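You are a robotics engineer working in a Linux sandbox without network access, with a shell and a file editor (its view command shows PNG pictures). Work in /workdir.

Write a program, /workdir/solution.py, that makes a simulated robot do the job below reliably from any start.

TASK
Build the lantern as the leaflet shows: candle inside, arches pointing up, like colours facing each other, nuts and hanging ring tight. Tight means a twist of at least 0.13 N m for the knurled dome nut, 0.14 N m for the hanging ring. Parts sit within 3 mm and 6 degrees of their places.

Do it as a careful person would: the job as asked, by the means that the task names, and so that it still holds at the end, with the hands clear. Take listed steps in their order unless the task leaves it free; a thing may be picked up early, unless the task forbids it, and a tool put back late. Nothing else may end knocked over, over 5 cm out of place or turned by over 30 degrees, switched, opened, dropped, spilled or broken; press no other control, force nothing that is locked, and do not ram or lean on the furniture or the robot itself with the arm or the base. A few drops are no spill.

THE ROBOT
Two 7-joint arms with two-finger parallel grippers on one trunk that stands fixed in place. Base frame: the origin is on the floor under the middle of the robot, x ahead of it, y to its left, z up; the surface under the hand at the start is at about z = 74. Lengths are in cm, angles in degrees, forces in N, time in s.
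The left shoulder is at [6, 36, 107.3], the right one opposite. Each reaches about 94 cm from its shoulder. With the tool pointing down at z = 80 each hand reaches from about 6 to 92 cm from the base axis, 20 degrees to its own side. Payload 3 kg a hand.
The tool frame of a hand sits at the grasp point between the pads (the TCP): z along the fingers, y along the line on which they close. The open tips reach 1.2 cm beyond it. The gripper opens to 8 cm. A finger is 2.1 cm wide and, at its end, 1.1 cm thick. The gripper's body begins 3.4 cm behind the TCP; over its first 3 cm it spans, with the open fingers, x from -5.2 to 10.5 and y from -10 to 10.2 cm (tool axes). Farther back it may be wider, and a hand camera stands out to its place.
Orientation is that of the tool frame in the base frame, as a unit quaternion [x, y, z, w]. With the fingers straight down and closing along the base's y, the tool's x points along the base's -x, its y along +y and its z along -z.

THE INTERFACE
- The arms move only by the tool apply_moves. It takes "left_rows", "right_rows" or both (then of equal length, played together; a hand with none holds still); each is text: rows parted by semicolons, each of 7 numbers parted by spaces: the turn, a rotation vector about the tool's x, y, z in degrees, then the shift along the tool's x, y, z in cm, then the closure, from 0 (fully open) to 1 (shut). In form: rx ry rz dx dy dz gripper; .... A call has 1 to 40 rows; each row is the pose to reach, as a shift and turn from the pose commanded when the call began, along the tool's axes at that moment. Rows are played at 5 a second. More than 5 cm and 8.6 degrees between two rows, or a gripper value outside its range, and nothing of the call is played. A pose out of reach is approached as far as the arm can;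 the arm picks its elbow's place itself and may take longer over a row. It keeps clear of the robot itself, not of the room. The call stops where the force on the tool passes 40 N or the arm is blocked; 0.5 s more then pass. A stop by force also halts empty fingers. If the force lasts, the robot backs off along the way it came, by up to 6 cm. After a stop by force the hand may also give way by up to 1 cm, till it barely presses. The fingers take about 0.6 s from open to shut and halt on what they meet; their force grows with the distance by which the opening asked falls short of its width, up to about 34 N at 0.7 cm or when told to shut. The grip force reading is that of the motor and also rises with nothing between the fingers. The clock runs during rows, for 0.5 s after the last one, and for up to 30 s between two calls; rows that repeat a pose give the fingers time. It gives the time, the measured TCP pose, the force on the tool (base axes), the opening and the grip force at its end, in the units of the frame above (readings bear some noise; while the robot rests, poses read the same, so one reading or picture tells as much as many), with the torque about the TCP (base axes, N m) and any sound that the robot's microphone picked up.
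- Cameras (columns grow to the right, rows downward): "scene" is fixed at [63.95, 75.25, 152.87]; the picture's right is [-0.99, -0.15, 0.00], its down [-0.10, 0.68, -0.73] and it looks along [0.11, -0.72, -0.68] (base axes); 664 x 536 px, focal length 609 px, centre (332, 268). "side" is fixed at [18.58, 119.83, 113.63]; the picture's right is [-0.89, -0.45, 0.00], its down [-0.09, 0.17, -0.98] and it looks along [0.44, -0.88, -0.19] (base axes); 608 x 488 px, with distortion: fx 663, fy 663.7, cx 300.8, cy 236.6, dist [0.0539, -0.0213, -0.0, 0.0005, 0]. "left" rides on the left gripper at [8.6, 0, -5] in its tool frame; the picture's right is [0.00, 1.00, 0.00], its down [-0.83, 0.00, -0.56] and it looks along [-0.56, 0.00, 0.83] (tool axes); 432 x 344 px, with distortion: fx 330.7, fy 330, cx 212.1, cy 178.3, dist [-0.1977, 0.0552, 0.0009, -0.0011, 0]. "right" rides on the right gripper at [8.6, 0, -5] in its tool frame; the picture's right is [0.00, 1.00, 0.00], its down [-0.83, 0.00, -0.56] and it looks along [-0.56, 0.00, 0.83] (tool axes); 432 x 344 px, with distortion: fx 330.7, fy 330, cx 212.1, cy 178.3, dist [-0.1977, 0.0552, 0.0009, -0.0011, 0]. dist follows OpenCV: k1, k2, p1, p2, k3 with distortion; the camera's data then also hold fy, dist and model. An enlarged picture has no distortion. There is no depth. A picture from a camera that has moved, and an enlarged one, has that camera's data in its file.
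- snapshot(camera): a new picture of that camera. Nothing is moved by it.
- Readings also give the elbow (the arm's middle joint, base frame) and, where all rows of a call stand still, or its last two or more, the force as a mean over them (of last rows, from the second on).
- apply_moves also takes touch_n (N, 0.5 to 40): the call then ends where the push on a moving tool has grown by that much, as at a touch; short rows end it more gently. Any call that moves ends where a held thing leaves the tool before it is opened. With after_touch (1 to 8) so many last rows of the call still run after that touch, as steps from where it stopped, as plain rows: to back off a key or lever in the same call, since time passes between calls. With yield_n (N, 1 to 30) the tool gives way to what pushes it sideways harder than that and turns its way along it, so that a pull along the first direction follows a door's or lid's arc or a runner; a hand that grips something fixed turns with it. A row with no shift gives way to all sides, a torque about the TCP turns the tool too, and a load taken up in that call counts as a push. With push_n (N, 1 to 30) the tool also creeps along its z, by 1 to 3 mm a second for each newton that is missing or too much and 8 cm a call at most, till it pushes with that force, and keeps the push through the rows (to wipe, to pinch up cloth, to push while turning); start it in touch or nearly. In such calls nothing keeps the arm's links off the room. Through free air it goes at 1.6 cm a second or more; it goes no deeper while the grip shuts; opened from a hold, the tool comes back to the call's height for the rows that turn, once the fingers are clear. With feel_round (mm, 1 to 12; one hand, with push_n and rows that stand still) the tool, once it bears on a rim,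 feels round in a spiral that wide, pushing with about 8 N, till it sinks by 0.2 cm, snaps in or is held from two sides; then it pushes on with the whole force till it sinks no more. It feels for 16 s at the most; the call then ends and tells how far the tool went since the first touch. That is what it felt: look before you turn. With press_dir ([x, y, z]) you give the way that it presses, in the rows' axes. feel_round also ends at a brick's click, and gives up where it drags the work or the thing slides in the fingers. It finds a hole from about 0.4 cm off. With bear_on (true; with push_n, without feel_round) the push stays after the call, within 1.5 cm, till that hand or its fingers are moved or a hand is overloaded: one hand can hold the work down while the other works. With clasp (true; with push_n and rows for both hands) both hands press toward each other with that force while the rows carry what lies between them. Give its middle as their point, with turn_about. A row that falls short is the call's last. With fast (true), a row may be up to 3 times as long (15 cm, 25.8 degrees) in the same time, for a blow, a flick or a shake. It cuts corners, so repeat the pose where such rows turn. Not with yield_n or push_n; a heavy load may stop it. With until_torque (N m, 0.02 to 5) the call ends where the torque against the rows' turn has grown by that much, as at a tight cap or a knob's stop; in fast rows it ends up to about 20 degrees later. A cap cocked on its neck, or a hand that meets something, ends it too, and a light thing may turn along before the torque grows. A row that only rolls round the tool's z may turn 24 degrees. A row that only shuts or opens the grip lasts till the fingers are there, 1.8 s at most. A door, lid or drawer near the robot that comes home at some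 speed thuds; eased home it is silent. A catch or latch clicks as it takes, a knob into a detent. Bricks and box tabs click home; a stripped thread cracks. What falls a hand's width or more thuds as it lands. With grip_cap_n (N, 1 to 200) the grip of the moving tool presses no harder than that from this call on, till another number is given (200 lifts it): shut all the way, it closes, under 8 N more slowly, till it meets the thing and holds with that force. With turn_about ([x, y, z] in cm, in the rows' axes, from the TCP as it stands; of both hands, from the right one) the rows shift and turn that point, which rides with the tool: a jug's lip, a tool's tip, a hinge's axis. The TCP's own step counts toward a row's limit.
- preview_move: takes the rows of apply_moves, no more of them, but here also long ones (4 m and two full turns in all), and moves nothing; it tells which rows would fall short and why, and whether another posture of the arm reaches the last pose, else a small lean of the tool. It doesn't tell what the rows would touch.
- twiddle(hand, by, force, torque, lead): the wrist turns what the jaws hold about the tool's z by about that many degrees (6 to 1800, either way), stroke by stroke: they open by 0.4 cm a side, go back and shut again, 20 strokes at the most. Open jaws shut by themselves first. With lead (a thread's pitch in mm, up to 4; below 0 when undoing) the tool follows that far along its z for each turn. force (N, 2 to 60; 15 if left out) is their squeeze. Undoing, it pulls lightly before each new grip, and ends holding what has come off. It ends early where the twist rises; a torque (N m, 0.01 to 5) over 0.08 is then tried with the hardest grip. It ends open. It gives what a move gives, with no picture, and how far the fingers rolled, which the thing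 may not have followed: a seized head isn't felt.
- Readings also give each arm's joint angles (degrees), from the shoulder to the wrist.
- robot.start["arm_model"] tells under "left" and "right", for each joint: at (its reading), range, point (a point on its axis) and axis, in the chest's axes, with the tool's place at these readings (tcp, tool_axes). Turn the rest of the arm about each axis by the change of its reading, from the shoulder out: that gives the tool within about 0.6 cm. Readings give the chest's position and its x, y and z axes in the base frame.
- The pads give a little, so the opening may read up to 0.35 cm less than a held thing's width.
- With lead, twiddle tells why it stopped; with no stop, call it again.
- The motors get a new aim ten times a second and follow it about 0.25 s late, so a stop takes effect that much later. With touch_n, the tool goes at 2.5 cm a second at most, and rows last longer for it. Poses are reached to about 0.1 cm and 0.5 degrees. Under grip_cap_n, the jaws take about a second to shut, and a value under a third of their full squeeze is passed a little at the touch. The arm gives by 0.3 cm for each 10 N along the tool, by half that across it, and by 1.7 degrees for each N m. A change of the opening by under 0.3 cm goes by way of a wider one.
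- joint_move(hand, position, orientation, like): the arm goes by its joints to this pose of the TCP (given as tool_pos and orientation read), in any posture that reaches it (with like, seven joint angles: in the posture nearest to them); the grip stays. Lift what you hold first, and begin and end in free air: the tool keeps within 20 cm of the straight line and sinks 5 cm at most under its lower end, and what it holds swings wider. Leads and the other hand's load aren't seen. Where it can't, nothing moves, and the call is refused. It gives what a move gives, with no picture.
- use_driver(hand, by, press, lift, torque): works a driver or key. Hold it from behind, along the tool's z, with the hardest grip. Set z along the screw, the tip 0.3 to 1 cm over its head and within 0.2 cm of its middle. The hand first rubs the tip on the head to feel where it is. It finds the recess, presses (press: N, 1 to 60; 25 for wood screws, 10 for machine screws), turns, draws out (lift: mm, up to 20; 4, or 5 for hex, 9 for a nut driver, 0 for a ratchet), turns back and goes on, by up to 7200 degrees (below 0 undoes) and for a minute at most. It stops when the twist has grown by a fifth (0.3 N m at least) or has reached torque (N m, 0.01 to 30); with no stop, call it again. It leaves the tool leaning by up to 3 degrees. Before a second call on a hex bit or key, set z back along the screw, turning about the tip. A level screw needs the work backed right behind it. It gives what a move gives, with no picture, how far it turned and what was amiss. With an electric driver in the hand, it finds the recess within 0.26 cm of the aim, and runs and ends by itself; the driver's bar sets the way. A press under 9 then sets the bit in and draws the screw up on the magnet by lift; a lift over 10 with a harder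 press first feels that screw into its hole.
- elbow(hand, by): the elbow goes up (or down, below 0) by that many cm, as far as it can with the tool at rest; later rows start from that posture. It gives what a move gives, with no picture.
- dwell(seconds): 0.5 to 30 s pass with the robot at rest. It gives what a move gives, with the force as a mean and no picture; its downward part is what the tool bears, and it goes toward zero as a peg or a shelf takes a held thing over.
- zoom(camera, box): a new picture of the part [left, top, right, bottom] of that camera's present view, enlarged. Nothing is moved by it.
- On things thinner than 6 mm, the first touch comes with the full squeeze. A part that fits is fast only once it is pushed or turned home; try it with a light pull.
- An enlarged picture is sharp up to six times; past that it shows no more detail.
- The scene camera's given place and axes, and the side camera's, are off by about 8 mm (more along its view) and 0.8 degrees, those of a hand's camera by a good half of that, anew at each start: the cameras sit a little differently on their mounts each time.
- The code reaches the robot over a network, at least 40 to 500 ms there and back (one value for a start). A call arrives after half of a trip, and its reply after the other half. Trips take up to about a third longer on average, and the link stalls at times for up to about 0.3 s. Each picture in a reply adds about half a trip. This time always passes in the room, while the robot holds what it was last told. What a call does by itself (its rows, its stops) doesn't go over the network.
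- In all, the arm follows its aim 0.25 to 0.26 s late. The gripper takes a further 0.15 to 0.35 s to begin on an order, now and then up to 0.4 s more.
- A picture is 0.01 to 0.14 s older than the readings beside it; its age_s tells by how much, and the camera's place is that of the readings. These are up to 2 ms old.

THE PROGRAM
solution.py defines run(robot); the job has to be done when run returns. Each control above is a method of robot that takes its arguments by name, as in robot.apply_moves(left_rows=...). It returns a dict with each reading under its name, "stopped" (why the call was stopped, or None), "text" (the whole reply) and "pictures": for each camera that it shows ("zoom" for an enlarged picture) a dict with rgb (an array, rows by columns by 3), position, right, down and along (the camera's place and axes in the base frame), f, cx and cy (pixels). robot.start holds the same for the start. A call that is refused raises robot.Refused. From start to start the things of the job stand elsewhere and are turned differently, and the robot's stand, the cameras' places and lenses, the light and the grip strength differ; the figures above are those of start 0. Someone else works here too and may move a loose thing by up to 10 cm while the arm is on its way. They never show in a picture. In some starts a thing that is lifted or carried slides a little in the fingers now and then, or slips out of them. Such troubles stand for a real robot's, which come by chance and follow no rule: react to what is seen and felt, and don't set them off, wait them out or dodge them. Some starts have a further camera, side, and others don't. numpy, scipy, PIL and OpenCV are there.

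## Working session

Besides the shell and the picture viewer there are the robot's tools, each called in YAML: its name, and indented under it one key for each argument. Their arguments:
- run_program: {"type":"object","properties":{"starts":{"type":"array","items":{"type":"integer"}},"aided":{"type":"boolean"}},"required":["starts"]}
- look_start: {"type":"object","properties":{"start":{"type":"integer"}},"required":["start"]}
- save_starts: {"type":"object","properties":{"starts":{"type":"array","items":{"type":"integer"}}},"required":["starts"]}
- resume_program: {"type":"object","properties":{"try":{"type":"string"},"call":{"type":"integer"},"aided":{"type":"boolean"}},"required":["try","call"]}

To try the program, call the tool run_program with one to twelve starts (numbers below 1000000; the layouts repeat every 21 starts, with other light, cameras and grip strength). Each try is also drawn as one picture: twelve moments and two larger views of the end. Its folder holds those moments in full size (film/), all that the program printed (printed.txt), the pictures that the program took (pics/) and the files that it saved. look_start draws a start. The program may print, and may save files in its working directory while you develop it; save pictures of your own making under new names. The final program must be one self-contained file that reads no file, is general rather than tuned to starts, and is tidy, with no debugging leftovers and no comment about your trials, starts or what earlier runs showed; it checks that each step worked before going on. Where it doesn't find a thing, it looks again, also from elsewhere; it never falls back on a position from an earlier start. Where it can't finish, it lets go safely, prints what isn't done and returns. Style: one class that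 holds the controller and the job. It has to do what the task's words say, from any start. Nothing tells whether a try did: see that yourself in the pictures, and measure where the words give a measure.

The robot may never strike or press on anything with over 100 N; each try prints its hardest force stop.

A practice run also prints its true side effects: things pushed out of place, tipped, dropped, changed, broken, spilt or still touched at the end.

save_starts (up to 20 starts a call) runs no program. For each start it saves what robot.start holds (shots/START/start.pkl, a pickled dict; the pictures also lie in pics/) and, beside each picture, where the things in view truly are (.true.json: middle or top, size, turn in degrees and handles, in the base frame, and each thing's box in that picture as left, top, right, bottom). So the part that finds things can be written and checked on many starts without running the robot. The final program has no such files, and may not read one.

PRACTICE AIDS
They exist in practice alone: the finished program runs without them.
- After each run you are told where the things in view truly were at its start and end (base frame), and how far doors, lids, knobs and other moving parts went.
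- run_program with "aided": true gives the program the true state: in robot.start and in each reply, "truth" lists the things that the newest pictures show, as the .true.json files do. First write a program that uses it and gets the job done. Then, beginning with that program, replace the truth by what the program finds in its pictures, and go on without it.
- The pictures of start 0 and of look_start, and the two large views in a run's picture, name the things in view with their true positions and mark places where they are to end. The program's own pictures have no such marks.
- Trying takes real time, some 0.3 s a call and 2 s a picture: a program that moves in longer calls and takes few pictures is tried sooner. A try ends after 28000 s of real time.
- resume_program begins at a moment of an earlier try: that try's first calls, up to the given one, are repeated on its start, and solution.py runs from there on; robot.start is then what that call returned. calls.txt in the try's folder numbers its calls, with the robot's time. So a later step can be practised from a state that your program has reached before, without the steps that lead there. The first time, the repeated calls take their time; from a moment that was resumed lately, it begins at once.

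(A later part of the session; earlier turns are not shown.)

```bash
cd /workdir; cat src/h_*.py
```

```text
    # ------------------------------------------------------------ picking up and putting down

    def placing(self, hand, thing, offset, jaw, target, blocks=None):
        """The best of the like-looking poses of a target for a thing held at `offset`, or None."""
        kind, blocks = thing.kind, self.blocks() if blocks is None else blocks
        in_lantern = norm(target[:2] - self.base.pose[:2]) < 7
        turns = np.arange(0, 360, KINDS[kind].period or 15)
        if in_lantern and not KINDS[kind].period:
            turns = offset[3] + np.arange(0, 360, 180 if kind == "nut" else 90)
        options = []
        for turn in turns if abs(norm(offset[4:]) - norm(target[4:])) < 48 else []:
            pose = target + [0, 0, 0, turn, 0, 0]
            tool = tool_for(hand, pose, offset)
            if norm(tool[4:]) < 48 and lowest_tip(tool, 0) > TABLE - 0.1 and usable(hand, tool):
                room = 2 if in_lantern and kind in LOOSE else clearance(hand, tool, jaw, blocks)
                if room > 0.7:
                    options.append((grasp_of(hand, tool, pose, jaw, room, 0).cost, pose))
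        return min(options, key=lambda option: option[0])[1] if options else None

    def plan(self, thing, targets, hands, leans):
        """A grasp with which a thing gets to one of the targets, and that target; or None.
        A fallen thing other than a nut gets there by way of the other hand."""
        blocks = self.blocks(thing)
        if fallen(thing.pose):
            options = fallen_grasps(thing, hands, blocks)
        else:
            options = grasps(thing.kind, thing.pose, hands, blocks, leans)[:12]
        for grasp in options:
            grasp.passed = fallen(thing.pose) and fallen(grasp.offset) and thing.kind != "nut"
            if grasp.passed and meeting(grasp.hand, thing.kind, grasp.offset, grasp.jaw):
                return grasp, targets[0]
            for target in [] if grasp.passed else targets:
                if self.placing(grasp.hand, thing, grasp.offset, grasp.jaw, target, blocks) is not None:
                    return grasp, target
        return None

    def pick(self, thing, targets, hands, leans):
        """Looks at a thing from close by, grips it, and lifts it clear of all others. Gives the
        target that it can be brought to, or None if it is better left for now."""
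        plan = self.plan(thing, targets, hands, leans)
        if plan and thing in self.loose:
            self.use(plan[0].hand)
            self.locate(thing, plan[0].tool[3])
            plan = self.plan(thing, targets, [self.hand], leans)
        if not plan:
            return None
        grasp, target = plan
        if not self.grip(thing, grasp):
            self.rise()
            if thing in self.loose:
                self.lose(thing, "was not gripped")
            raise RuntimeError("the %s was not gripped" % thing.kind)
        offset = grasp.offset.copy()
        if not fallen(thing.pose):
            offset = relative(self.measured(), thing.pose)
            offset[[1, 5]] = 0  # the fingers centre it and set it square
            if thing.kind in ("pillar", "panel", "ring"):
                offset[3] -= wrap(offset[3], 90)
        for holder in self.holder.values():
            holder.parts = [part for part in holder.parts
                            if norm(compose(holder.pose, part.pose)[:3] - thing.pose[:3]) > 1.5]
        if thing in self.loose:
            self.loose.remove(thing)
        self.held, thing.home, thing.pose, thing.jaw = thing, thing.pose, offset, grasp.jaw
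        self.rise()
        if grasp.passed:
            self.hand_over()
        return target

    def grip(self, thing, grasp):
        """Comes down on a thing and shuts the fingers. Tells whether they hold it."""
        tool = grasp.tool
        near = backed(tool, APPROACH) if fallen(thing.pose) else at_height(tool, tool[2] + 3)
        self.travel(at_height(near, max(near[2], self.safe_height(near))), jaw=grasp.jaw)
        if self.aim[self.hand][2] > near[2] + 0.5 and not self.lower(near[2], step=2):
            return False
        self.settle(at_height(near, self.aim[self.hand][2]))
        low = lowest_tip(tool, grasp.jaw) < TABLE + 0.15
        end = at_height(tool, tool[2] + 0.5 * low)
        if not self.move(end, step=0.5, touch_n=4):
            return False
        self.settle(end)
        if low:
            self.lower(tool[2] - 0.4, 0.05, 2)
            self.move(at_height(tool, self.measured()[2] + 0.05))
            grasp.offset = relative(self.measured(), compose(tool, grasp.offset))
        self.set_jaw(0, KINDS[thing.kind].squeeze)
        width = self.now[self.hand + "_width"]
        if self.gripping() and width < grasp.jaw - 0.4 and (thing.kind == "ring" or width > grasp.jaw - 2.7):
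            return True
        self.set_jaw(grasp.jaw)
        return False

    def hand_over(self):
        """Passes the held thing to the other hand, which takes it by its top."""
        giver, taker, thing = self.hand, OTHER[self.hand], self.held
        poses = meeting(giver, thing.kind, thing.pose, thing.jaw)
        if not poses:
            raise RuntimeError("the %s cannot be passed on" % thing.kind)
        self.travel(poses[0])
        self.inspect_held(4)
        taken = tool_for(taker, self.foot(), poses[1])
        self.hand, self.held = taker, None
        try:
            self.travel(backed(taken, 6), jaw=opening(thing.kind) + 1)
            if self.move(taken, step=0.5, touch_n=4):
                self.set_jaw(0, KINDS[thing.kind].squeeze)
            if not (self.jaw[taker] == 0 and self.gripping()):
                self.set_jaw(opening(thing.kind) + 1)
                self.move(backed(taken, 12))
                self.park()
                raise RuntimeError("the other hand missed the %s" % thing.kind)
        except RuntimeError:
            self.hand, self.held = giver, thing
            raise
        self.hand = giver
        self.set_jaw(thing.jaw)
        self.move(backed(self.aim[giver], 12), step=2)
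        self.park()
        self.hand, self.held, thing.pose, thing.jaw = taker, thing, poses[1], opening(thing.kind)
        self.inspect_held(4)

    def hover(self, target, above, exact=True):
        """Brings the held thing over a target. Gives the tool's pose for it to be at the target."""
        thing = self.held
        pose = self.placing(self.hand, thing, thing.pose, thing.jaw, target)
        if pose is None:
            raise RuntimeError("the %s cannot be brought to its place" % thing.kind)
        tool = tool_for(self.hand, pose, thing.pose)
        self.travel(at_height(tool, max(self.safe_height(tool), tool[2] + above)))
        if exact:
            self.inspect_held()
            tool = tool_for(self.hand, pose, thing.pose)
            self.move(at_height(tool, self.aim[self.hand][2]))
        if self.aim[self.hand][2] > tool[2] + above + 0.1 and not self.lower(tool[2] + above, 1.5):
            raise RuntimeError("the %s met something on its way down" % thing.kind)
        if exact:
            self.settle(at_height(tool, tool[2] + above))
        return tool

    def let_go(self):
        """Opens and leaves upwards. Gives the thing, with its pose in the room."""
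        thing, pose, self.held = self.held, self.foot(), None
        thing.pose = pose
        self.set_jaw(thing.jaw)
        self.rise()
        return thing

    def set_aside(self, spots=()):
        """Puts the held thing down at the first of the spots that it gets to, else where it can."""
        thing = self.held
        others = self.resting_places(thing_of(thing.kind, self.foot()), self.base.pose, norm(thing.pose[4:]) > 47)
        for spot in chain(spots, chain.from_iterable(others)):
            if self.placing(self.hand, thing, thing.pose, thing.jaw, spot) is not None:
                self.lower(self.hover(spot, 1.2, False)[2] - 0.8, 0.1, 2.5)
                self.loose.append(thing)
                self.let_go()
                if norm(spot[4:]) < 45:
                    thing.pose = make_pose(thing.pose, TABLE, thing.pose[3])
                return
        raise RuntimeError("there is no room to put the %s down" % thing.kind)

    # ------------------------------------------------------------ making room

    def blocks_later(self, thing, base, built):
        """What will stand round a thing once the base is at a pose, bare or built upon."""
        first = [kind for kind in ("cup", "candle") if kind != thing.kind and thing.kind != "cup"]
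        others = [other for other in self.loose if other is not thing and other.kind not in first]
        lantern = [post(base, 8.2, 14.5), post(base, 1.5, STUD_TIP)] if built else [
            blocks_of(thing_of("base"), base) + [0, 0, 0, 0, 0, 0.6, 0]]
        return np.vstack([self.leaflet] + lantern
                         + [blocks_of(other) for other in [*self.holder.values(), *others]])

    def handy(self, thing, pose, base, spare):
        """Whether a thing at a pose can be gripped from straight above when it is needed."""
        blocks = self.blocks_later(thing, base, thing.kind not in ("cup", "candle"))
        return not fallen(pose) and any(
            all(grasps(thing.kind, pose + np.r_[out * along(azimuth(hand, pose)), 0, 0, 0, 0],
                       [hand], blocks, [0]) for out in (spare, 0))
            for hand in FITTER.get(thing.kind, SIDE))

    def spots(self, thing, base, keep_free=np.zeros((0, 7))):
        """Free places on the table where a thing is handy, the nearest first."""
        places = grid(np.arange(61, 80, 2.0), np.arange(-44, 45, 2.0), TABLE)
        blocks = np.vstack([self.blocks(thing), keep_free, post(base, 11, 0)])
        places = places[gaps(places, blocks).min(1) > extent(thing) + 3]
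        for place in sorted(places, key=lambda place: norm(place[:2] - thing.pose[:2])):
            for turn in (0, 30, -30, 60, -60, 90) if thing.kind == "ring" else (0,):
                spot = make_pose(place, TABLE, heading(place[:2] - base[:2]) + turn)
                if all(self.handy(thing, spot + [0, 0, 0, error, 0, 0], base, 3)
                       for error in ((8, -8) if thing.kind == "ring" else (0,))):
                    yield spot

    def resting_places(self, thing, base, lying, keep_free=np.zeros((0, 7))):
        """Lists of poses in which to put a thing down, the best list first. A lying nut is stood
        on its rim, from where it rights itself; or else laid with its top towards the robot."""
        spots = list(islice(self.spots(thing, base, keep_free), 60))
        yield spots[:0 if lying and thing.kind == "nut" else None]
        for lean, turns in ((20, range(0, 360, 45)), (88, (0, 45, -45))) * (thing.kind == "nut"):
            yield [np.r_[spot[:3], 0, 0, 0] + resting(thing, lean, turn) for spot in spots[::4] for turn in turns]

    def relocate(self, thing, base, keep_free=np.zeros((0, 7))):
        """Moves a loose thing to where it is handy, with a leaning hand if need be."""
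        for targets in self.resting_places(thing, base, fallen(thing.pose), keep_free):
            if targets and self.plan(thing, targets, SIDE, LEANS):
                spot = self.pick(thing, targets, SIDE, LEANS)
                if spot is not None:
                    self.set_aside([spot] + targets)
                return
        raise RuntimeError("the %s cannot be brought within easy reach" % thing.kind)

    def movable(self, thing, base=None):
        """Whether there is any grip on a thing, now or with the bare base at a pose."""
        blocks = self.blocks(thing) if base is None else self.blocks_later(thing, base, False)
        if fallen(thing.pose):
            return bool(fallen_grasps(thing, SIDE, blocks))
        return any(grasps(thing.kind, thing.pose, SIDE, blocks, [lean]) for lean in LEANS)

    @staticmethod
    def within_reach(base, spare=1.0):
        rods = [compose(base, make_pose(rod, 0))[:2] for rod in RODS]
        return (max(norm(rod - shoulder("right")[:2]) for rod in rods) < 78.4 - spare
                and norm(base[:2] - shoulder("left")[:2]) < 74.4 - spare and base[0] > 61 + spare)

    def drags(self):
        """Ways to pull the base by one rod: the rod, where it ends, the base's poses on the way.
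        The base swings in behind the rod like a trailer."""
        for rod, slant in product(RODS, range(-45, 46, 15)):
            start = compose(self.base.pose, make_pose(rod, 0))
            way = along(self.base.pose[3] + heading(rod) + slant)
            poses, behind = [self.base.pose], slant
            for length in range(1, 22):
                behind -= 0.4 * np.degrees(np.sin(np.radians(behind)) / norm(rod))
                yaw = self.base.pose[3] + slant - behind
                end = start[:2] + length * way
                poses = poses + [make_pose(end - norm(rod) * along(yaw + heading(rod)), TABLE, yaw)]
                if length % 2 and poses[-1][0] > 62 and norm(end - shoulder("right")[:2]) < 78:
                    yield start, end, poses

    def choose_drag(self, suits):
        """The drag to a pose that suits for which the least has to be moved, and what that is."""
        fixed = np.vstack([self.leaflet] + [blocks_of(holder) for holder in self.holder.values()])
        free = np.array([self.movable(thing) for thing in self.loose], bool)
        options = []
        for rod, end, poses in self.drags():
            swept = np.vstack([blocks_of(thing_of("base"), pose)[:1] for pose in poses[2:] or poses])
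            first = np.array([gaps(thing.pose[None], swept).min() < extent(thing) + 1.3
                              for thing in self.loose], bool)
            near = sum(norm(thing.pose[:2] - poses[-1][:2]) < 14 for thing in self.loose)
            if gaps(poses[-1][None], fixed).min() > 10.5 and all(free | ~first):
                options.append((len(poses) + 8 * sum(first) + 4 * near, rod, end, poses[-1], swept, first))
        best = None
        suiting = (option for option in sorted(options, key=lambda option: option[0]) if suits(option[3]))
        for _, (cost, rod, end, final, swept, first) in zip(range(25), suiting):
            first = first | [not self.movable(thing, final) for thing in self.loose]
            stuck = sum(first & ~free)
            if best is None or stuck < best[0]:
                best = stuck, rod, end, final, swept, [
                    thing for thing, early in zip(self.loose, first & free) if early]
            if not stuck:
                break
        if best is None:
            raise RuntimeError("there is no room to move the base")
        return best[1:]

    def pull_base(self, suits):
        rod, end, final, swept, early = self.choose_drag(suits)
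        for thing in early:
            before = thing.pose
            self.relocate(thing, final, swept)
            if norm(thing.pose[:2] - before[:2]) < 1:
                raise RuntimeError("the %s is still in the way" % thing.kind)
        self.use("right")
        before = self.base.pose
        self.measure_lantern()
        if norm(self.base.pose[:2] - before[:2]) > 1:
            raise RuntimeError("the base has been moved")
        rod = thing_of("rod", compose(self.base.pose, relative(before, rod)))
        options = grasps("rod", rod.pose, ["right"], self.blocks(rod), LEANS[:4])
        if not (options and self.grip(rod, options[0])):
            raise RuntimeError("the base was not gripped")
        tool = options[0].tool
        lifted = at_height(tool, tool[2] + 0.2)
        self.move(lifted, make_pose(end, lifted[2], tool[3], tool[4:]), step=0.4, touch_n=15)
        self.move(at_height(self.aim[self.hand], tool[2]))
        self.set_jaw(opening("rod"))
        self.base.pose = final
        self.rise()
        self.measure_lantern()

    def place_base(self):
        """Pulls the base to where both hands reach it from straight above."""
        for _ in range(3):
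            if not self.within_reach(self.base.pose, 0):
                self.pull_base(self.within_reach)
        if not self.within_reach(self.base.pose, 0):
            raise RuntimeError("the base stays out of reach")

    def make_handy(self):
        """Moves nuts and ring that would be hard to get at once the lantern stands."""
        for _ in range(12):
            if self.held:
                self.set_aside()
            self.place_base()
            home = self.base.pose
            awkward = [thing for thing in self.loose if thing.kind in ("nut", "ring")
                       and not self.handy(thing, thing.pose, home, 0.8)]
            if not awkward:
                return
            thing = max(awkward, key=lambda thing: (self.movable(thing), thing.kind == "ring"))
            if not self.movable(thing):
                self.pull_base(lambda pose: self.movable(thing, pose + [0.5, 0.8, 0, 0, 0, 0])
                               and self.movable(thing, pose + [0.5, -0.8, 0, 0, 0, 0]))
            self.relocate(thing, home)
        raise RuntimeError("the small parts cannot be laid out")
```

```bash
cd /workdir; cat src/i_*.py; cat mock.py
```

```text
    # ------------------------------------------------------------ fitting the parts

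    def fitted(self, kind):
        return [part for part in self.base.parts if part.kind == kind]

    def free_seats(self, kind, seats):
        """Those of the seats that are still empty, the nearest to the robot first."""
        free = [seat for seat in seats
                if all(norm(part.pose[:2] - seat[:2]) > 2 for part in self.fitted(kind))]
        return sorted(free, key=lambda seat: compose(self.base.pose, seat)[0])

    def know_lantern(self):
        if self.surveyor != self.hand:
            self.measure_lantern()

    def take(self, kind, red, targets):
        """Picks up the most awkward thing of a kind, or first moves it to a better place."""
        hands, leans = FITTER.get(kind, SIDE), LEANS if kind in self.holder else [0]
        things = [thing for thing in self.loose if (thing.kind, thing.red) == (kind, red)]
        if not things and kind in self.holder:
            self.use(hands[0])
            self.know_lantern()
            things = [part for part in self.check_holder(kind) if part.red == red]
        if not things:
            raise RuntimeError("there is no %s to be had" % kind)
        options = []
        for thing in things:
            lying = fallen(thing.pose)
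            plan = not (lying and kind == "nut") and self.plan(thing, targets, SIDE if lying else hands, leans)
            options += [(round(norm(plan[0].tool[4:])), plan[0].hand, thing)] if plan else []
        if options:
            _, hand, thing = max(options, key=lambda option: option[0])
            self.use(hand)
            if not fallen(thing.pose):
                self.know_lantern()
            self.pick(thing, targets, [hand], leans)
        else:
            self.relocate(max(things, key=self.movable), self.base.pose)

    def fetch(self, kind, seats, red=None):
        """Gets a thing into a hand that can bring it to one of the seats. Gives that seat."""
        for _ in range(8):
            thing, targets = self.held, [compose(self.base.pose, seat) for seat in seats]
            if not thing:
                self.take(kind, red, targets)
                continue
            ready = thing.kind == kind and (kind in self.holder or norm(thing.pose[4:]) < 8)
            if ready and (kind != "roof" or self.surveyor == self.hand):  # it hides the lantern
                for seat, target in zip(seats, targets):
                    if self.placing(self.hand, thing, thing.pose, thing.jaw, target) is not None:
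                        thing.seat = seat
                        self.know_lantern()
                        return seat
            if thing.kind not in ("nut", "roof") and meeting(self.hand, thing.kind, thing.pose, thing.jaw):
                self.hand_over()
            else:
                self.set_aside()
        raise RuntimeError("the %s cannot be brought to its place" % kind)

    def feel_way_in(self):
        down = (attitude(self.aim[self.hand]) @ DOWN).T @ [0, 0, -1]
        self.play([(self.aim[self.hand], 0)] * 3, push_n=5, feel_round=3, press_dir=list(down))

    def slide_in(self, seat, depth):
        """Lowers the held thing the last `depth` cm onto its seat, and leaves it there."""
        end = self.hover(compose(self.base.pose, seat), depth + 0.5)[2]
        if not self.lower(end + depth - 0.8, 0.1, 2.5):
            self.feel_way_in()
        if end + 1 < self.measured()[2] < end + depth - 0.5:
            self.lower(end + 0.5, 0.4, 7)
        for force in (3.5, 8):
            if self.measured()[2] > end + min(depth - 0.5, 1.2):
                raise RuntimeError("the %s does not go in" % self.held.kind)
            if self.lower(end - 0.6, 0.1, force):
                raise RuntimeError("the %s does not meet its seat" % self.held.kind)
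            if self.measured()[2] < end + 0.3:
                break
        self.confirm(self.let_go())

    def confirm(self, thing):
        """Counts a thing in once it is seen to sit on its seat."""
        thing.pose = thing.seat
        if thing not in self.base.parts:
            self.base.parts.append(thing)
        if not any(self.shows(self.measure_lantern(), thing) for _ in range(2)):
            self.base.parts.remove(thing)
            thing.pose = compose(self.base.pose, thing.seat)
            self.lose(thing, "is not in its place")

    def fit_inside(self, kind):
        """Cup and candle are let go as deep as the hand gets between the rods."""
        if self.held and not (self.held.kind == kind and self.within_reach(self.base.pose, 0)):
            self.set_aside()
        self.place_base()
        self.fetch(kind, [make_pose((0, 0), SEAT[kind])])
        tool = self.hover(at_height(self.base.pose, TABLE + DEEPEST + self.held.pose[2]), 8)
        pose, seen = search([self.picture(self.base.pose, 26)], self.base, self.base.pose, 0.3, 2)
        if seen < 0.15:
            raise RuntimeError("the base has been moved")
        if not self.lower(tool[2], 1.5):
            raise RuntimeError("the %s met something on its way down" % kind)
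        self.settle(tool)
        self.confirm(self.let_go())

    def fit_pillar(self):
        seats = self.free_seats("pillar", [make_pose(rod, PLATE) for rod in RODS])
        self.slide_in(self.fetch("pillar", seats), ROD_TIP - PLATE)

    def fit_panel(self, red):
        """A panel goes midway between its two pillars, wherever their play has let them stand."""
        sides = [make_pose(4.2 * along(yaw), PLATE, yaw + 90) for yaw in ((0, 180) if red else (90, 270))]
        side = self.fetch("panel", self.free_seats("panel", sides), red)
        one, other = (part.pose[:2] for part in self.fitted("pillar") if norm(part.pose[:2] - side[:2]) < 5)
        yaw = side[3] + wrap(heading(other - one) - side[3], 180)
        self.slide_in(make_pose((one + other) / 2, PLATE, yaw), PILLAR)

    def fit_roof(self):
        self.slide_in(self.fetch("roof", [make_pose((0, 0), SEAT["roof"])]), ROD_TIP - SEAT["roof"])

    # ------------------------------------------------------------ screwing

    def turn(self, axis, *legs, rate=22, **options):
        """Rolls the upright hand round an axis. A leg is an opening, then a yaw and a height."""
        steps, start = [], make_pose(axis, *self.aim[self.hand][2:4])
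        for jaw, yaw, z in legs:
            end = make_pose(axis, z, yaw)
            count = max(1, int(np.ceil(abs(yaw - start[3]) / rate)))
            steps += [(pose, jaw) for pose in np.linspace(start, end, count + 1)]
            start = end
        return self.play(steps, **options)

    def start_thread(self, tip):
        """Sets the held nut or ring on the tip of its thread and gives it a first turn."""
        thing = self.held
        top = self.hover(compose(self.base.pose, at_height(thing.seat, tip)), 0.5)[2]
        touched = not self.lower(top - 0.75, 0.05, 2.5)
        if touched and self.measured()[2] > top - 0.17:
            self.feel_way_in()
        if not touched or self.measured()[2] > top - 0.17:
            raise RuntimeError("the %s does not find its thread" % thing.kind)
        foot = compose(self.aim[self.hand], thing.pose)
        self.move(tool_for(self.hand, foot - [0, 0, 0, 40, 0, 0], thing.pose), touch_n=8)
        self.held, thing.pose, thing.fast = None, relative(self.base.pose, foot), False
        self.base.parts.append(thing)

    def on_thread(self, kind, seats, tip):
        """Gives a nut or ring that is started on its thread, and its axis, with the hand at it."""
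        if all(part.fast for part in self.fitted(kind)):
            self.fetch(kind, seats)
            self.start_thread(tip)
            thing = self.base.parts[-1]
        else:
            thing = self.base.parts[-1]
            self.know_lantern()
            thing.pose = thing.seat
            tool = backed(compose(self.base.pose, thing.seat), KINDS[kind].grip)
            tool[3] = easy_yaw(self.hand, tool) + wrap(tool[3] - easy_yaw(self.hand, tool), 180)
            self.travel(at_height(tool, self.safe_height(tool)), jaw=thing.jaw)
            if not self.lower(tool[2] + 0.4):
                raise RuntimeError("the hand does not get at the %s" % kind)
        return thing, compose(self.base.pose, thing.pose)

    def check_hold(self, thing, least):
        if self.now[self.hand + "_width"] < least:
            self.set_jaw(thing.jaw)
            self.base.parts.remove(thing)
            thing.pose, thing.fast = compose(self.base.pose, thing.seat), True
            self.lose(thing, "has come off its thread")

    def fit_nut(self):
        """Runs a nut down with a grip so light that it slips at the end, then tightens it.
        The strokes stay on the side away from the roof's dome."""
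        seats = self.free_seats("nut", [make_pose(rod, SEAT["nut"], heading(rod)) for rod in RODS])
        nut, axis = self.on_thread("nut", seats, ROD_TIP)
        middle = self.base.pose[3] + nut.seat[3]
        middle += 180 * round((self.aim[self.hand][3] - middle) / 180)
        low = TABLE + SEAT["nut"] + 1.35
        for z in np.linspace(low + 0.5, low + 0.1, 22):
            if not self.turn(axis, (2.6, middle + 50, z), (0, middle - 50, z - 0.02), grip_cap_n=12):
                raise RuntimeError("the hand was stopped at the nut")
            self.check_hold(nut, 1.2)
        nut.fast = self.tighten_nut(axis, middle, low)
        self.finish_screwing(nut)

    def tighten_nut(self, axis, middle, low):
        for _ in range(12):
            self.turn(axis, (2.6, middle + 35, low))
            self.set_jaw(0)
            if not self.turn(axis, (0, middle - 35, low), rate=3, until_torque=TIGHT["nut"]):
                return True
        return False

    def fit_ring(self):
        """Turns the ring by half turns until it meets the roof, then tightens it."""
        ring, axis = self.on_thread("ring", [make_pose((0, 0), SEAT["ring"])], STUD_TIP)
        z, yaw = self.aim[self.hand][2:4]
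        stop = min(yaw, easy_yaw(self.hand, axis) - 90)
        for _ in range(25):
            z -= 0.04
            if not self.turn(axis, (0, stop, z), rate=12, grip_cap_n=10, until_torque=0.08):
                break
            self.check_hold(ring, 0.2)
            self.turn(axis, (ring.jaw, stop + 176, z))
        for _ in range(4):
            yaw = self.aim[self.hand][3]
            if yaw < stop + 50:
                yaw += 180
                self.turn(axis, (ring.jaw, yaw, z))
            self.set_jaw(0)
            ring.fast = not self.turn(axis, (0, yaw - 55, z), rate=1.5, until_torque=TIGHT["ring"])
            if ring.fast:
                break
        ring.seat[3] = self.measured()[3] - self.base.pose[3]
        self.finish_screwing(ring)

    def finish_screwing(self, thing):
        self.set_jaw(thing.jaw)
        self.rise()
        if not thing.fast:
            raise RuntimeError("the %s does not get tight" % thing.kind)
        self.confirm(thing)

    # ------------------------------------------------------------ the job

    def calibrated(self):
        return all(mount.any() for mount in self.mount.values())

    def begin(self):
        """Calibrates both hand cameras and surveys the table, from other places if need be."""
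        for shift in (0, 3, -3):
            views = []
            for hand in SIDE:
                self.use(hand)
                views.append(self.overview(70 - shift, 18.5 + 1.5 * SIDE[hand] + 2 * shift))
                if not self.mount[hand].any():
                    self.calibrate(views[-1])
            if self.calibrated():
                self.survey(views)
            if not self.lost:
                return
        raise RuntimeError("not all things are to be seen")

    def recover(self):
        self.rise()
        self.surveyor = None
        while self.lost and self.calibrated():
            self.hunt(self.lost[0])

    def insist(self, step, *arguments):
        """Does a step, or else finds out how things are now and tries again. Tells if it is done."""
        before = sum(part.fast for part in self.base.parts)
        for attempt in range(8):
            try:
                if attempt:
                    self.recover()
                if sum(part.fast for part in self.base.parts) == before:
                    step(*arguments)
                return True
            except (RuntimeError, self.robot.Refused) as trouble:
                print("Trouble: %s." % trouble)
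        return False

    def steps(self):
        return ([("find the parts", self.begin), ("seat the cup", self.fit_inside, "cup"),
                 ("put the candle in", self.fit_inside, "candle"),
                 ("lay out the small parts", self.make_handy)]
                + [("fit a pillar", self.fit_pillar)] * 4
                + [("fit a red panel", self.fit_panel, True)] * 2
                + [("fit a green panel", self.fit_panel, False)] * 2
                + [("put the roof on", self.fit_roof)] + [("tighten a nut", self.fit_nut)] * 4
                + [("tighten the ring", self.fit_ring)])

    def withdraw(self):
        """Puts down what the hand may still hold, and takes the hand away."""
        for action in (self.rise, lambda: self.held and self.set_aside(), self.park):
            try:
                action()
            except (RuntimeError, self.robot.Refused) as trouble:
                print("Trouble: %s." % trouble)

    def build(self):
        steps = self.steps()
        while steps and self.insist(*steps[0][1:]):
            steps.pop(0)
        self.withdraw()
        print("Not done: %s." % ", ".join(step[0] for step in steps) if steps else "The lantern is built.")


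def run(robot):
    LanternBuilder(robot).build()
"""Logic test: kinematic robot, perception replaced by the truth. mock.py START [p_drop] [seed]"""
import sys,os,json,glob,pickle,time,traceback
exec(''.join(open(f).read() for f in sorted(glob.glob('/workdir/src/*.py'))))
np.set_printoptions(precision=2,suppress=True,linewidth=170)
N=int(sys.argv[1]); P=float(sys.argv[2]) if len(sys.argv)>2 else 0; rng=np.random.default_rng(int(sys.argv[3]) if len(sys.argv)>3 else 0)
V=os.environ.get('V')
def truth(n):
    seen={}
    for f in glob.glob('/workdir/shots/%d/pics/*.true.json'%n):
        j=json.load(open(f)); j=j if isinstance(j,list) else j.get('things',j)
        for t in j: seen[(t['name'],tuple(t['centre']))]=t
    return list(seen.values())
K={'lantern base':'base','grooved pillar':'pillar','red glazed panel':'panel','green glazed panel':'panel','candle cup':'cup','candle':'candle','lantern roof':'roof','knurled dome nut':'nut','hanging ring':'ring'}
W=[thing_of(K[t['name']],make_pose(t['centre'],t['foot_top_z'][0],t['yaw']),red=('red' in t['name']) if 'panel' in t['name'] else None) for t in truth(N) if t['name'] in K]
def of(k): return [t for t in W if t.kind==k]
def ld(name):
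    j=json.load(open(name+'.json'))
    return SimpleNamespace(rgb=cv2.imread(name+'.png')[:,:,::-1].astype(np.float32),eye=np.array(j['position']),axes=Rotation.from_matrix(np.array([j['right'],j['down'],j['along']]).T).as_matrix(),f=j['f'],centre=np.array([j['cx'],j['cy']]),mount=np.zeros(7),fields={},whole=False,up=np.array([0,0,1]),others=[])
OV=[ld('/workdir/data/%d/%sS2'%(N,h)) for h in 'lr']
LEAF=leaflet_blocks(OV)
_b=SimpleNamespace(blocks=LEAF)
for k,n in (('pillar board',1),('panel rack',1),('base',1),('roof',1),('cup',1),('candle',1),('nut',4),('ring',1)):
    th=thing_of(k,parts=LanternBuilder.full_holder(k.split()[0]) if ' ' in k else [])
    for pose in find(OV,th,n,_b.blocks):
        if ' ' in k:
            ps=of(k.split()[0])
            if len(ps)==4: pose=make_pose(np.mean([t.pose for t in ps],0),TABLE,ps[0].pose[3]+wrap(pose[3]-ps[0].pose[3],90)*0+90*round((pose[3]-ps[0].pose[3])/90))
            W.append(thing_of(k,pose))
            for part in th.parts:
                p=compose(pose,part.pose); c=[t for t in of(part.kind) if norm(t.pose[:2]-p[:2])<2]
                if c: c[0].pose=p
                else: W.append(thing_of(part.kind,p,red=None if part.kind=='pillar' else sum(bool(t.red) for t in of('panel'))<2))
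        elif all(norm(t.pose[:2]-pose[:2])>1.5 for t in of(k)) and len(of(k))<n: W.append(thing_of(k,pose))
        th.pose=pose; _b.blocks=np.vstack([_b.blocks,blocks_of(th)])
BASE=of('base')[0]
class Refused(Exception): pass
class Robot:
    Refused=Refused
    def __init__(s):
        st=pickle.load(open('/workdir/shots/%d/start.pkl'%N,'rb')); s.t=0; s.n=0; s.drops=0
        s.pose={h:make_pose(st[h+'_tool_pos'],st[h+'_tool_pos'][2]) for h in SIDE}; s.w={h:8. for h in SIDE}; s.held={h:None for h in SIDE}; s.off={}; s.start=s.reply()
    def reply(s,stopped=None,text=''):
        o=dict(stopped=stopped,text=text,time_s=s.t)
        for h in SIDE:
            p=s.pose[h]; o[h+'_tool_pos']=list(p[:3]); o[h+'_orientation']=list(Rotation.from_matrix(attitude(p)@DOWN).as_quat()); o[h+'_width']=s.w[h]
            o[h+'_joint angles']=[0]*6+[SIDE[h]*(p[3]-azimuth(h,p))]
        return o
    def floor(s,t):
        r=relative(BASE.pose,t.pose); rod=min(norm(r[:2]-x) for x in RODS)
        if t.kind=='nut' and rod<.2: return TABLE+12.5 if getattr(t,'on',0) else TABLE+12.97
        if t.kind=='ring' and norm(r[:2])<.2: return TABLE+16.2 if getattr(t,'on',0) else TABLE+16.75
        if t.kind=='roof' and norm(r[:2])<.3: return TABLE+12.1
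        if abs(r[:2]).max()<5.7 and t is not BASE: return TABLE+SEAT.get(t.kind,PLATE)
        return TABLE
    def low(s,t): return t.pose[2] if norm(t.pose[4:])<3 else to_room(hull(t.kind),t.pose)[:,2].min()
    def drop(s,t):
        lean=rng.choice([l for l in KINDS[t.kind].rests if l%180]); 
        for _ in range(999):
            xy=t.pose[:2]+rng.normal(0,5,2); p=np.r_[xy,TABLE,0,0,0]+resting(t,lean,rng.uniform(0,360))
            if xy[0]>57 and gaps(to_room(hull(t.kind),p),np.vstack([LEAF]+[blocks_of(o) for o in W if o is not t])).min()>.1: break
        t.pose=p; s.drops+=1; print('   DROP',t.kind,p)
    def apply_moves(s,touch_n=None,until_torque=None,**kw):
        h='left' if 'left_rows' in kw else 'right'; rows=np.array([[float(x) for x in r.split()] for r in kw[h+'_rows'].split(';')])
        assert 1<=len(rows)<=40,len(rows); s.n+=1; s.t+=.9
        p0=s.pose[h]; A=attitude(p0)@DOWN; prev=np.zeros(7); text=''
        for r in rows:
            d=(Rotation.from_rotvec(prev[:3],degrees=True).inv()*Rotation.from_rotvec(r[:3],degrees=True)).as_rotvec(degrees=True)
            assert norm(r[3:6]-prev[3:6])<=5 and (norm(d)<=8.6 or (norm(d[:2])<.3 and norm(d)<=24)) and 0<=r[6]<=1,(d,r,prev); prev=r
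        for r in rows:
            m=np.eye(4); m[:3,:3]=A@Rotation.from_rotvec(r[:3],degrees=True).as_matrix()@DOWN; m[:3,3]=p0[:3]+A@r[3:6]
            old=s.pose[h]; p=s.pose[h]=pose_of(m,old[3]); jaw=8*(1-r[6]); s.t+=max(.2,norm(p[:3]-old[:3])/2.5*bool(touch_n)); t=s.held[h]
            if norm(wrist(h,p))>72.2 or roll_room(h,p)<0: print('   REACH',h,p,norm(wrist(h,p)),roll_room(h,p))
            if jaw>0 and t:
                s.held[h]=None; s.t+=.6
                if t is not BASE and t not in s.held.values() and not getattr(t,'on',0):
                    if norm(t.pose[4:])<25:
                        if t.kind in('nut','ring') and s.floor(t)>80: t.on=1; t.turned=0
                        t.pose=make_pose(t.pose,s.floor(t),t.pose[3])
                        if t.kind=='panel' and s.floor(t)==TABLE: s.drop(t)
                t=None
            if jaw==0 and s.w[h]>0 and not t and (h,'shut') not in s.off:
                c=[(abs(to_own(to_room(hull(o.kind) if o.kind!='roof' else np.array([[0,0,3.9]]),o.pose),p))/[1.3,s.w[h]/2+.1,1.6]).max(1).min() for o in W]; s.t+=.6
                if min(c)<1:
                    t=s.held[h]=W[int(np.argmin(c))]; s.off[h]=relative(p,t.pose); s.w[h]=KINDS[t.kind].width if norm(s.off[h][4:])<1 and t is not BASE else max(.3,s.w[h]-1.7 if s.w[h]<8 else 7.3)
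                    if t.kind in('ring','roof'): s.w[h]=KINDS[t.kind].width
                    s.slip=t.kind not in('base','roof') and not getattr(t,'on',0) and rng.random()<P and s.drops<4
            if not t: s.w[h]=jaw
            if t is BASE:
                rod=min((to_room(np.r_[x,0],t.pose) for x in RODS),key=lambda q:norm(q[:2]-old[:2])); step=p[:2]-old[:2]
                yaw=t.pose[3]+wrap(heading(rod[:2]+step-t.pose[:2])-heading(rod[:2]-t.pose[:2])); new=make_pose(rod[:2]+step-norm(RODS[0])*along(heading(rod[:2]+step-t.pose[:2])),TABLE,yaw)
                for o in W:
                    if o is not t and abs(relative(t.pose,o.pose)[:2]).max()<5.7: o.pose=compose(new,relative(t.pose,o.pose))
                t.pose=new
            elif t and getattr(t,'on',0):
                t.turned+=old[3]-p[3]; full=1500; t.pose[3]+=p[3]-old[3]; t.pose[2]=s.floor(t)+.47*max(0,1-t.turned/full)
                if until_torque and t.turned>full+10: return s.reply('torque')
            elif t:
                t.pose=compose(p,s.off[h]); gap=s.low(t)-s.floor(t)
                if gap<-.03 and p[2]<old[2]-.01 and touch_n: p[2]-=gap; t.pose[2]-=gap; return s.reply('touch')
                if s.slip and 2<gap and s.held[OTHER[h]] is None: s.drop(t); s.held[h]=None; s.w[h]=0; return s.reply('left','left the tool')
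            if not t and touch_n and lowest_tip(p,s.w[h])<TABLE: p[2]+=TABLE-lowest_tip(p,s.w[h]); return s.reply('touch')
        return s.reply()
def near(thing,pose,r):
    c=[t for t in of(thing.kind) if norm(middle_of(thing_of(t.kind),t.pose)-middle_of(thing_of(t.kind),pose))<r]
    if not c: return pose,0.
    t=min(c,key=lambda t:norm(t.pose[:3]-pose[:3])); p=t.pose.copy()
    if not fallen(p): p[3]=pose[3]+(wrap(p[3]-pose[3],KINDS[t.kind].period) if KINDS[t.kind].period else 0)
    return p,.9
def search(views,thing,pose,radius,turn):
    p,seen=near(thing,pose,radius+.8); return (pose,0.) if fallen(p) else (p,seen)
def refine(views,thing,guess,reach): return near(thing,guess,1)
def likely_poses(*a): return []
def project(v,p,m=None): return p
def sample(rgb,p):
    t=min(of('panel'),key=lambda t:norm(t.pose[:2]-p[0,3,:2])); return np.array([[[100+50*bool(t.red),120,1.]]])
L=LanternBuilder
def pic(self,point,size): R.t+=.6; R.n+=1; return SimpleNamespace(rgb=None)
L.picture=pic
def cal(self,v): self.mount[self.hand][0]=1; R.t+=15
L.calibrate=cal
def survey(self,views):
    self.leaflet=LEAF
    for k in dict.fromkeys(t.kind for t in self.lost):
        for t,w in zip([t for t in self.lost if t.kind==k],of(k)): self.found(t,w.pose.copy())
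L.survey=survey
def recognise(self,views,thing,point):
    alike=[compose(w.pose,p.pose) for w in self.things() for p in w.parts if p.kind==thing.kind]+[o.pose for o in self.loose if o.kind==thing.kind]
    c=[t for t in of(thing.kind) if norm(t.pose[:2]-point[:2])<20 and all(norm(t.pose[:3]-a[:3])>1 for a in alike)]
    return c[0].pose.copy() if c else None
L.recognise=recognise
def ins(self,doubt=1): R.t+=.6; R.n+=1
L.inspect_held=ins
def wrapm(name):
    f=getattr(L,name)
    def g(self,*a,**k):
        print('%5.0f'%R.t,name,self.hand,*[getattr(x,'kind','') for x in a],a[1].tool if name=='grip' else '',a[1].offset if name=='grip' else ''); return f(self,*a,**k)
    setattr(L,name,g)
if V:
    for m in 'grip hand_over set_aside relocate pull_base hunt confirm'.split(): wrapm(m)
R=Robot(); t0=time.time(); run(R)
print('start',N,'robot s %.0f'%R.t,'calls',R.n,'cpu %.0f'%(time.time()-t0),'in place',sum(abs(relative(BASE.pose,t.pose)[:2]).max()<5 for t in W)-1,'of',len(W)-3)
```

```bash
cd /workdir; for d in runs/018* runs/019* runs/02*; do echo "$d: $(grep -c -i 'gripped' $d/log.txt 2>/dev/null) picks; $(grep -i -h 'slipped\|left the tool' $d/log.txt $d/printed.txt 2>/dev/null | cut -c1-170 | head -3 | tr '\n' '|')"; done; ls runs/024_start20 | head -40; cat runs/024_start20/printed.txt | head -30
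```

```text
runs/018_start0:  picks; 
runs/018_start1:  picks; 
runs/018_start2:  picks; 
runs/018_start3:  picks; 
runs/019_start10:  picks; 
runs/019_start11:  picks; 
runs/019_start12:  picks; 
runs/019_start13:  picks; 
runs/019_start14:  picks; 
runs/019_start15:  picks; 
runs/019_start4:  picks; 
runs/019_start5:  picks; 
runs/019_start6:  picks; 
runs/019_start7:  picks; 
runs/019_start8:  picks; 
runs/019_start9:  picks; 
runs/020_start16:  picks; 
runs/020_start17:  picks; 
runs/020_start18:  picks; 
runs/020_start19:  picks; 
runs/020_start20:  picks; 
runs/021_start13: 2 picks; 
runs/021_start3: 3 picks; 
runs/022_start10: 14 picks;  519  914       . l [62.6   2.21 98.61] F [0.1, 0.7, 0.3] T 0.0 w 0.0 {} heard: thud, thud stopped in row 10 (left hand): the held thing left the tool; the commanded pose| 519  914       !! travel the panel slipped out of the fingers|Trouble: the panel slipped out of the fingers.|
runs/022_start13: 16 picks;  285  468      . l [70.96 17.96 89.32] F [0.5, -1.2, 0.4] T -0.02 w 0.0 {'touch_n': 4} heard: thud stopped in row 3 (left hand): the held thing left the tool; the command| 285  468      !! hover the ring slipped out of the fingers|Trouble: the ring slipped out of the fingers.|
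runs/022_start3: 17 picks;  257  445      !! rise the nut slipped out of the fingers| 294  527        . l [61.84 22.67 90.65] F [-0.3, 0.4, 0.4] T 0.0 w 0.0 {} heard: thud stopped in row 13 (left hand): the held thing left the tool; the commanded pose is | 294  527        !! travel the nut slipped out of the fingers|
runs/022_start8: 11 picks; 
runs/023_start0: 0 picks; 
runs/024_start0: 23 picks; 
runs/024_start10: 21 picks; 
runs/024_start20: 14 picks;  456  909      . l [61.92  6.54 98.41] F [0.2, -1.2, 0.3] T -0.01 w 0.0 {} heard: thud stopped in row 9 (left hand): the held thing left the tool; the commanded pose is n| 456  909      !! travel the panel slipped out of the fingers|Trouble: the panel slipped out of the fingers.|
runs/024_start3: 15 picks;  667 1309      . l [75.34 10.78 98.65] F [-1.2, -0.1, 0.6] T 0.01 w 0.04 {} heard: thud stopped in row 13 (left hand): the held thing left the tool; the commanded pose is| 667 1309      !! travel the panel slipped out of the fingers|Trouble: the panel slipped out of the fingers.|
calls.txt
film
film.png
k0092_heldcup.pkl
k0105_heldcup.pkl
k0142_heldcandle.pkl
k0253_heldpillar.pkl
k0462_huntpanel.pkl
log.txt
o0092_heldcup.jpg
o0105_heldcup.jpg
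o0142_heldcandle.jpg
o0253_heldpillar.jpg
o0462_huntpanel.jpg
pics
printed.txt
solution.py
state01.pkl
state02.pkl
state03.pkl
state04.pkl
state05.pkl
state06.pkl
state07.pkl
state08.pkl
state09.pkl
state10.pkl
state11.pkl
Trouble: the cup met something on its way down.
Trouble: the panel slipped out of the fingers.
Trouble: the panel cannot be brought within easy reach.
Trouble: the panel cannot be brought within easy reach.
Trouble: the panel cannot be brought within easy reach.
Trouble: the panel cannot be brought within easy reach.
Trouble: the panel cannot be brought within easy reach.
Trouble: the panel cannot be brought within easy reach.
Trouble: the panel cannot be brought within easy reach.
Not done: fit a green panel, fit a green panel, put the roof on, tighten a nut, tighten a nut, tighten a nut, tighten a nut, tighten the ring.
```

```bash
cd /workdir; grep -n -B12 -A14 'slipped' runs/024_start20/log.txt | cut -c1-260 | head -70; echo; grep -n -B12 -A10 'slipped' runs/024_start3/log.txt | cut -c1-260 | head -60; cat kk.py vt.py t_tight.py
```

```text
190- 438  877      ~ pillar [69.52 -4.53 75.63 82.29] moved [ 0.   -0.01  0.47] seen 0.96 true d=[-0.02  0.03] z=75.6 dyaw=-0 tilt=0
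191- 438  877      ~ pillar [70.76  3.82 75.63 81.66] moved [ 0.   -0.01 -0.41] seen 0.96 true d=[-0.06 -0.02] z=75.6 dyaw=0 tilt=0
192- 438  877     ~ panel [ 66.69   4.43  75.64 171.91] moved [0.09 0.05 0.26] seen 0.92 true d=[-0.09 -0.03] z=75.6 dyaw=0 tilt=0
193- 438  877  == step 10 done True cpu 3
194- 438  877  fit_panel l False
195- 440  883      ~ panel rack [ 64.25  30.26  74.   -16.02] moved [ 0.03 -0.01 -0.36] seen 0.77 
196- 440  883      ~ panel [ 62.28  23.34  74.8  -16.39] moved [ 0.02  0.   -0.37] seen 1.00 true d=[0.02 0.06] z=74.8 dyaw=0 tilt=0
197- 440  883      ~ panel [ 63.58  27.94  74.8  -15.8 ] moved [-0.01 -0.01  0.23] seen 1.00 true d=[0.02 0.06] z=74.8 dyaw=-0 tilt=0
198- 440  883      holder [False, False]
199- 440  883      grip l panel view
200- 454  904       gripped True [ 62.2   23.33  84.5  -16.33   0.05   0.34] w 0.23 27.8 offset [ 0.   0.  -9.7 -0.  -0.  -0. ]
201- 456  909      . l [61.92  6.54 98.41] F [0.2, -1.2, 0.3] T -0.01 w 0.0 {} heard: thud stopped in row 9 (left hand): the held thing left the tool; the commanded pose is now the measured one
202: 456  909      !! travel the panel slipped out of the fingers
203- 456  909   hunt l panel
204- 462  922    ~ recognised panel [ 61.03  14.67  74.15 133.72  65.01  61.99] true d=[0.03 0.02] z=74.0 dyaw=0 tilt=90 {'name': 'green glazed panel', 'centre': [57.3, 11.1, 74.1], 'size': [7.3, 0.3, 10.4], 'yaw': -46.0, 'tilt': 90, 'foot_top_z': [74.0, 74.3]
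205- 462  922  fit_panel l False
206- 462  922     relocate l panel [65.99  0.23 74.   81.64  0.    0.  ]
207- 462  922      !! relocate the panel cannot be brought within easy reach
208- 462  922  fit_panel l False
209- 462  922     relocate l panel [65.99  0.23 74.   81.64  0.    0.  ]
210- 462  922      !! relocate the panel cannot be brought within easy reach
211- 462  922  fit_panel l False
212- 462  922     relocate l panel [65.99  0.23 74.   81.64  0.    0.  ]
213- 462  922      !! relocate the panel cannot be brought within easy reach
214- 462  922  fit_panel l False
215- 462  922     relocate l panel [65.99  0.23 74.   81.64  0.    0.  ]
216- 462  922      !! relocate the panel cannot be brought within easy reach

216- 649 1281      ~ pillar [64.35 -3.18 75.7  17.06] moved [0.01 0.02 0.26] seen 0.95 true d=[ 0.05 -0.02] z=75.6 dyaw=-0 tilt=0
217- 649 1281      ~ pillar [69.97  7.26 75.66 16.17] moved [ 0.02 -0.01 -0.3 ] seen 0.93 true d=[0.03 0.04] z=75.6 dyaw=-0 tilt=0
218- 649 1281      ~ pillar [72.43 -0.79 75.66 16.6 ] moved [ 0.01 -0.02 -0.37] seen 0.96 true d=[-0.03 -0.01] z=75.6 dyaw=0 tilt=0
219- 649 1281     ~ panel [ 65.84   6.04  75.7  196.59] moved [-0.1  -0.   -0.26] seen 0.88 true d=[0.06 0.06] z=75.6 dyaw=0 tilt=0
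220- 649 1281  == step 11 done True cpu 2
221- 649 1281  fit_panel l False
222- 651 1286      ~ panel rack [82.61 27.25 74.    5.99] moved [ 0.   -0.04 -0.05] seen 0.67 
223- 651 1286      ~ panel [82.86 24.88 74.8   6.44] moved [-0.    0.01  0.45] seen 0.97 true d=[-0.06  0.02] z=74.8 dyaw=-0 tilt=0
224- 651 1286      holder [False]
225- 651 1286      grip l panel view
226- 665 1304       gripped True [82.82 24.93 84.47  6.65 -0.11 -0.12] w 0.25 22.0 offset [-0.   0.  -9.7 -0.  -0.  -0. ]
227- 667 1309      . l [75.34 10.78 98.65] F [-1.2, -0.1, 0.6] T 0.01 w 0.04 {} heard: thud stopped in row 13 (left hand): the held thing left the tool; the commanded pose is now the measured one
228: 667 1309      !! travel the panel slipped out of the fingers
229- 667 1309   hunt l panel
230- 673 1322    ~ recognised panel [ 78.31  16.59  74.13 138.84  58.88  67.81] true d=[0.   0.04] z=74.0 dyaw=0 tilt=90 {'name': 'green glazed panel', 'centre': [74.9, 12.7, 74.1], 'size': [7.3, 0.3, 10.4], 'yaw': -41.0, 'tilt': 90, 'foot_top_z': [74.0, 74.3]
231- 673 1322  fit_panel l False
232- 673 1322     relocate l panel [67.16  2.03 74.   16.85  0.    0.  ]
233- 673 1322      !! relocate the panel cannot be brought within easy reach
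234- 673 1322  fit_panel l False
235- 673 1322     relocate l panel [67.16  2.03 74.   16.85  0.    0.  ]
236- 673 1322      !! relocate the panel cannot be brought within easy reach
237- 673 1322  fit_panel l False
238- 673 1322     relocate l panel [67.16  2.03 74.   16.85  0.    0.  ]
from vt import *
def kload(f):
    views,tr,more,st=pickle.load(open(glob.glob(f)[0],'rb'))
    for v in views: v.rgb=v.rgb.astype(np.float32)
    b=LanternBuilder.__new__(LanternBuilder); b.__dict__.update(st)
    return views,tr,SimpleNamespace(**more),b
import json,glob,sys,pickle,time
exec(''.join(open(f).read() for f in sorted(glob.glob('src/*.py'))))
np.set_printoptions(precision=2,suppress=True,linewidth=170)
def load(name,mount=None,whole=False):
    j=json.load(open(name+'.json'))
    return SimpleNamespace(rgb=cv2.imread(name+'.png')[:,:,::-1].astype(np.float32),eye=np.array(j['position']),axes=Rotation.from_matrix(np.array([j['right'],j['down'],j['along']]).T).as_matrix(),f=j['f'],centre=np.array([j['cx'],j['cy']]),mount=np.array(j.get('mount',np.zeros(7))) if mount is None else mount,j=j,fields={},whole=whole,up=np.array([0,0,1]),others=[])
def truth(n):
    seen={}
    for f in glob.glob('shots/%d/pics/*.true.json'%n):
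        j=json.load(open(f)); j=j if isinstance(j,list) else j.get('things',j)
        for t in j: seen[(t['name'],tuple(t['centre']))]=t
    return list(seen.values())
def draw(view,things,sc=1.0):
    im=cv2.resize(view.rgb[:,:,::-1].astype(np.uint8),None,fx=sc,fy=sc,interpolation=cv2.INTER_CUBIC)
    for t in things:
        for p in (project(view,placed(seen_outline(view,t,t.pose),t.pose)[:,0])+.5)*sc-.5:
            if abs(p).max()<1e4: cv2.circle(im,(int(round(p[0])),int(round(p[1]))),1 if sc>1.2 else 0,(255,0,255),-1)
    return im
def tighten_nut(self, axis, middle, low):
    k = len(self.fitted('nut')) - 1
    rate = (3, 8, 1.5, 15)[k]
    for tq in (.10, .14, .18, .22):
        for rep in range(4 if tq == .10 else 2):
            self.turn(axis, (2.6, middle + 35, low)); self.set_jaw(0)
            log('try', tq, 'rate', rate)
            hit = not self.turn(axis, (0, middle - 35, low), rate=rate, until_torque=tq)
            if hit: break
        if not hit: break
    if k == 3:
        self.turn(axis, (2.6, middle + 20, low))
        self.now.update(self.robot.twiddle(hand=self.hand, by=35, force=60, torque=0.2))
        log('twiddle', [l for l in self.now['text'].split('\n') if not l.startswith(('left_', 'right_', 'chest'))])
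        self.aim[self.hand] = self.measured(); self.turn(axis, (2.6, middle, low))
    return True
LanternBuilder.tighten_nut = tighten_nut
```

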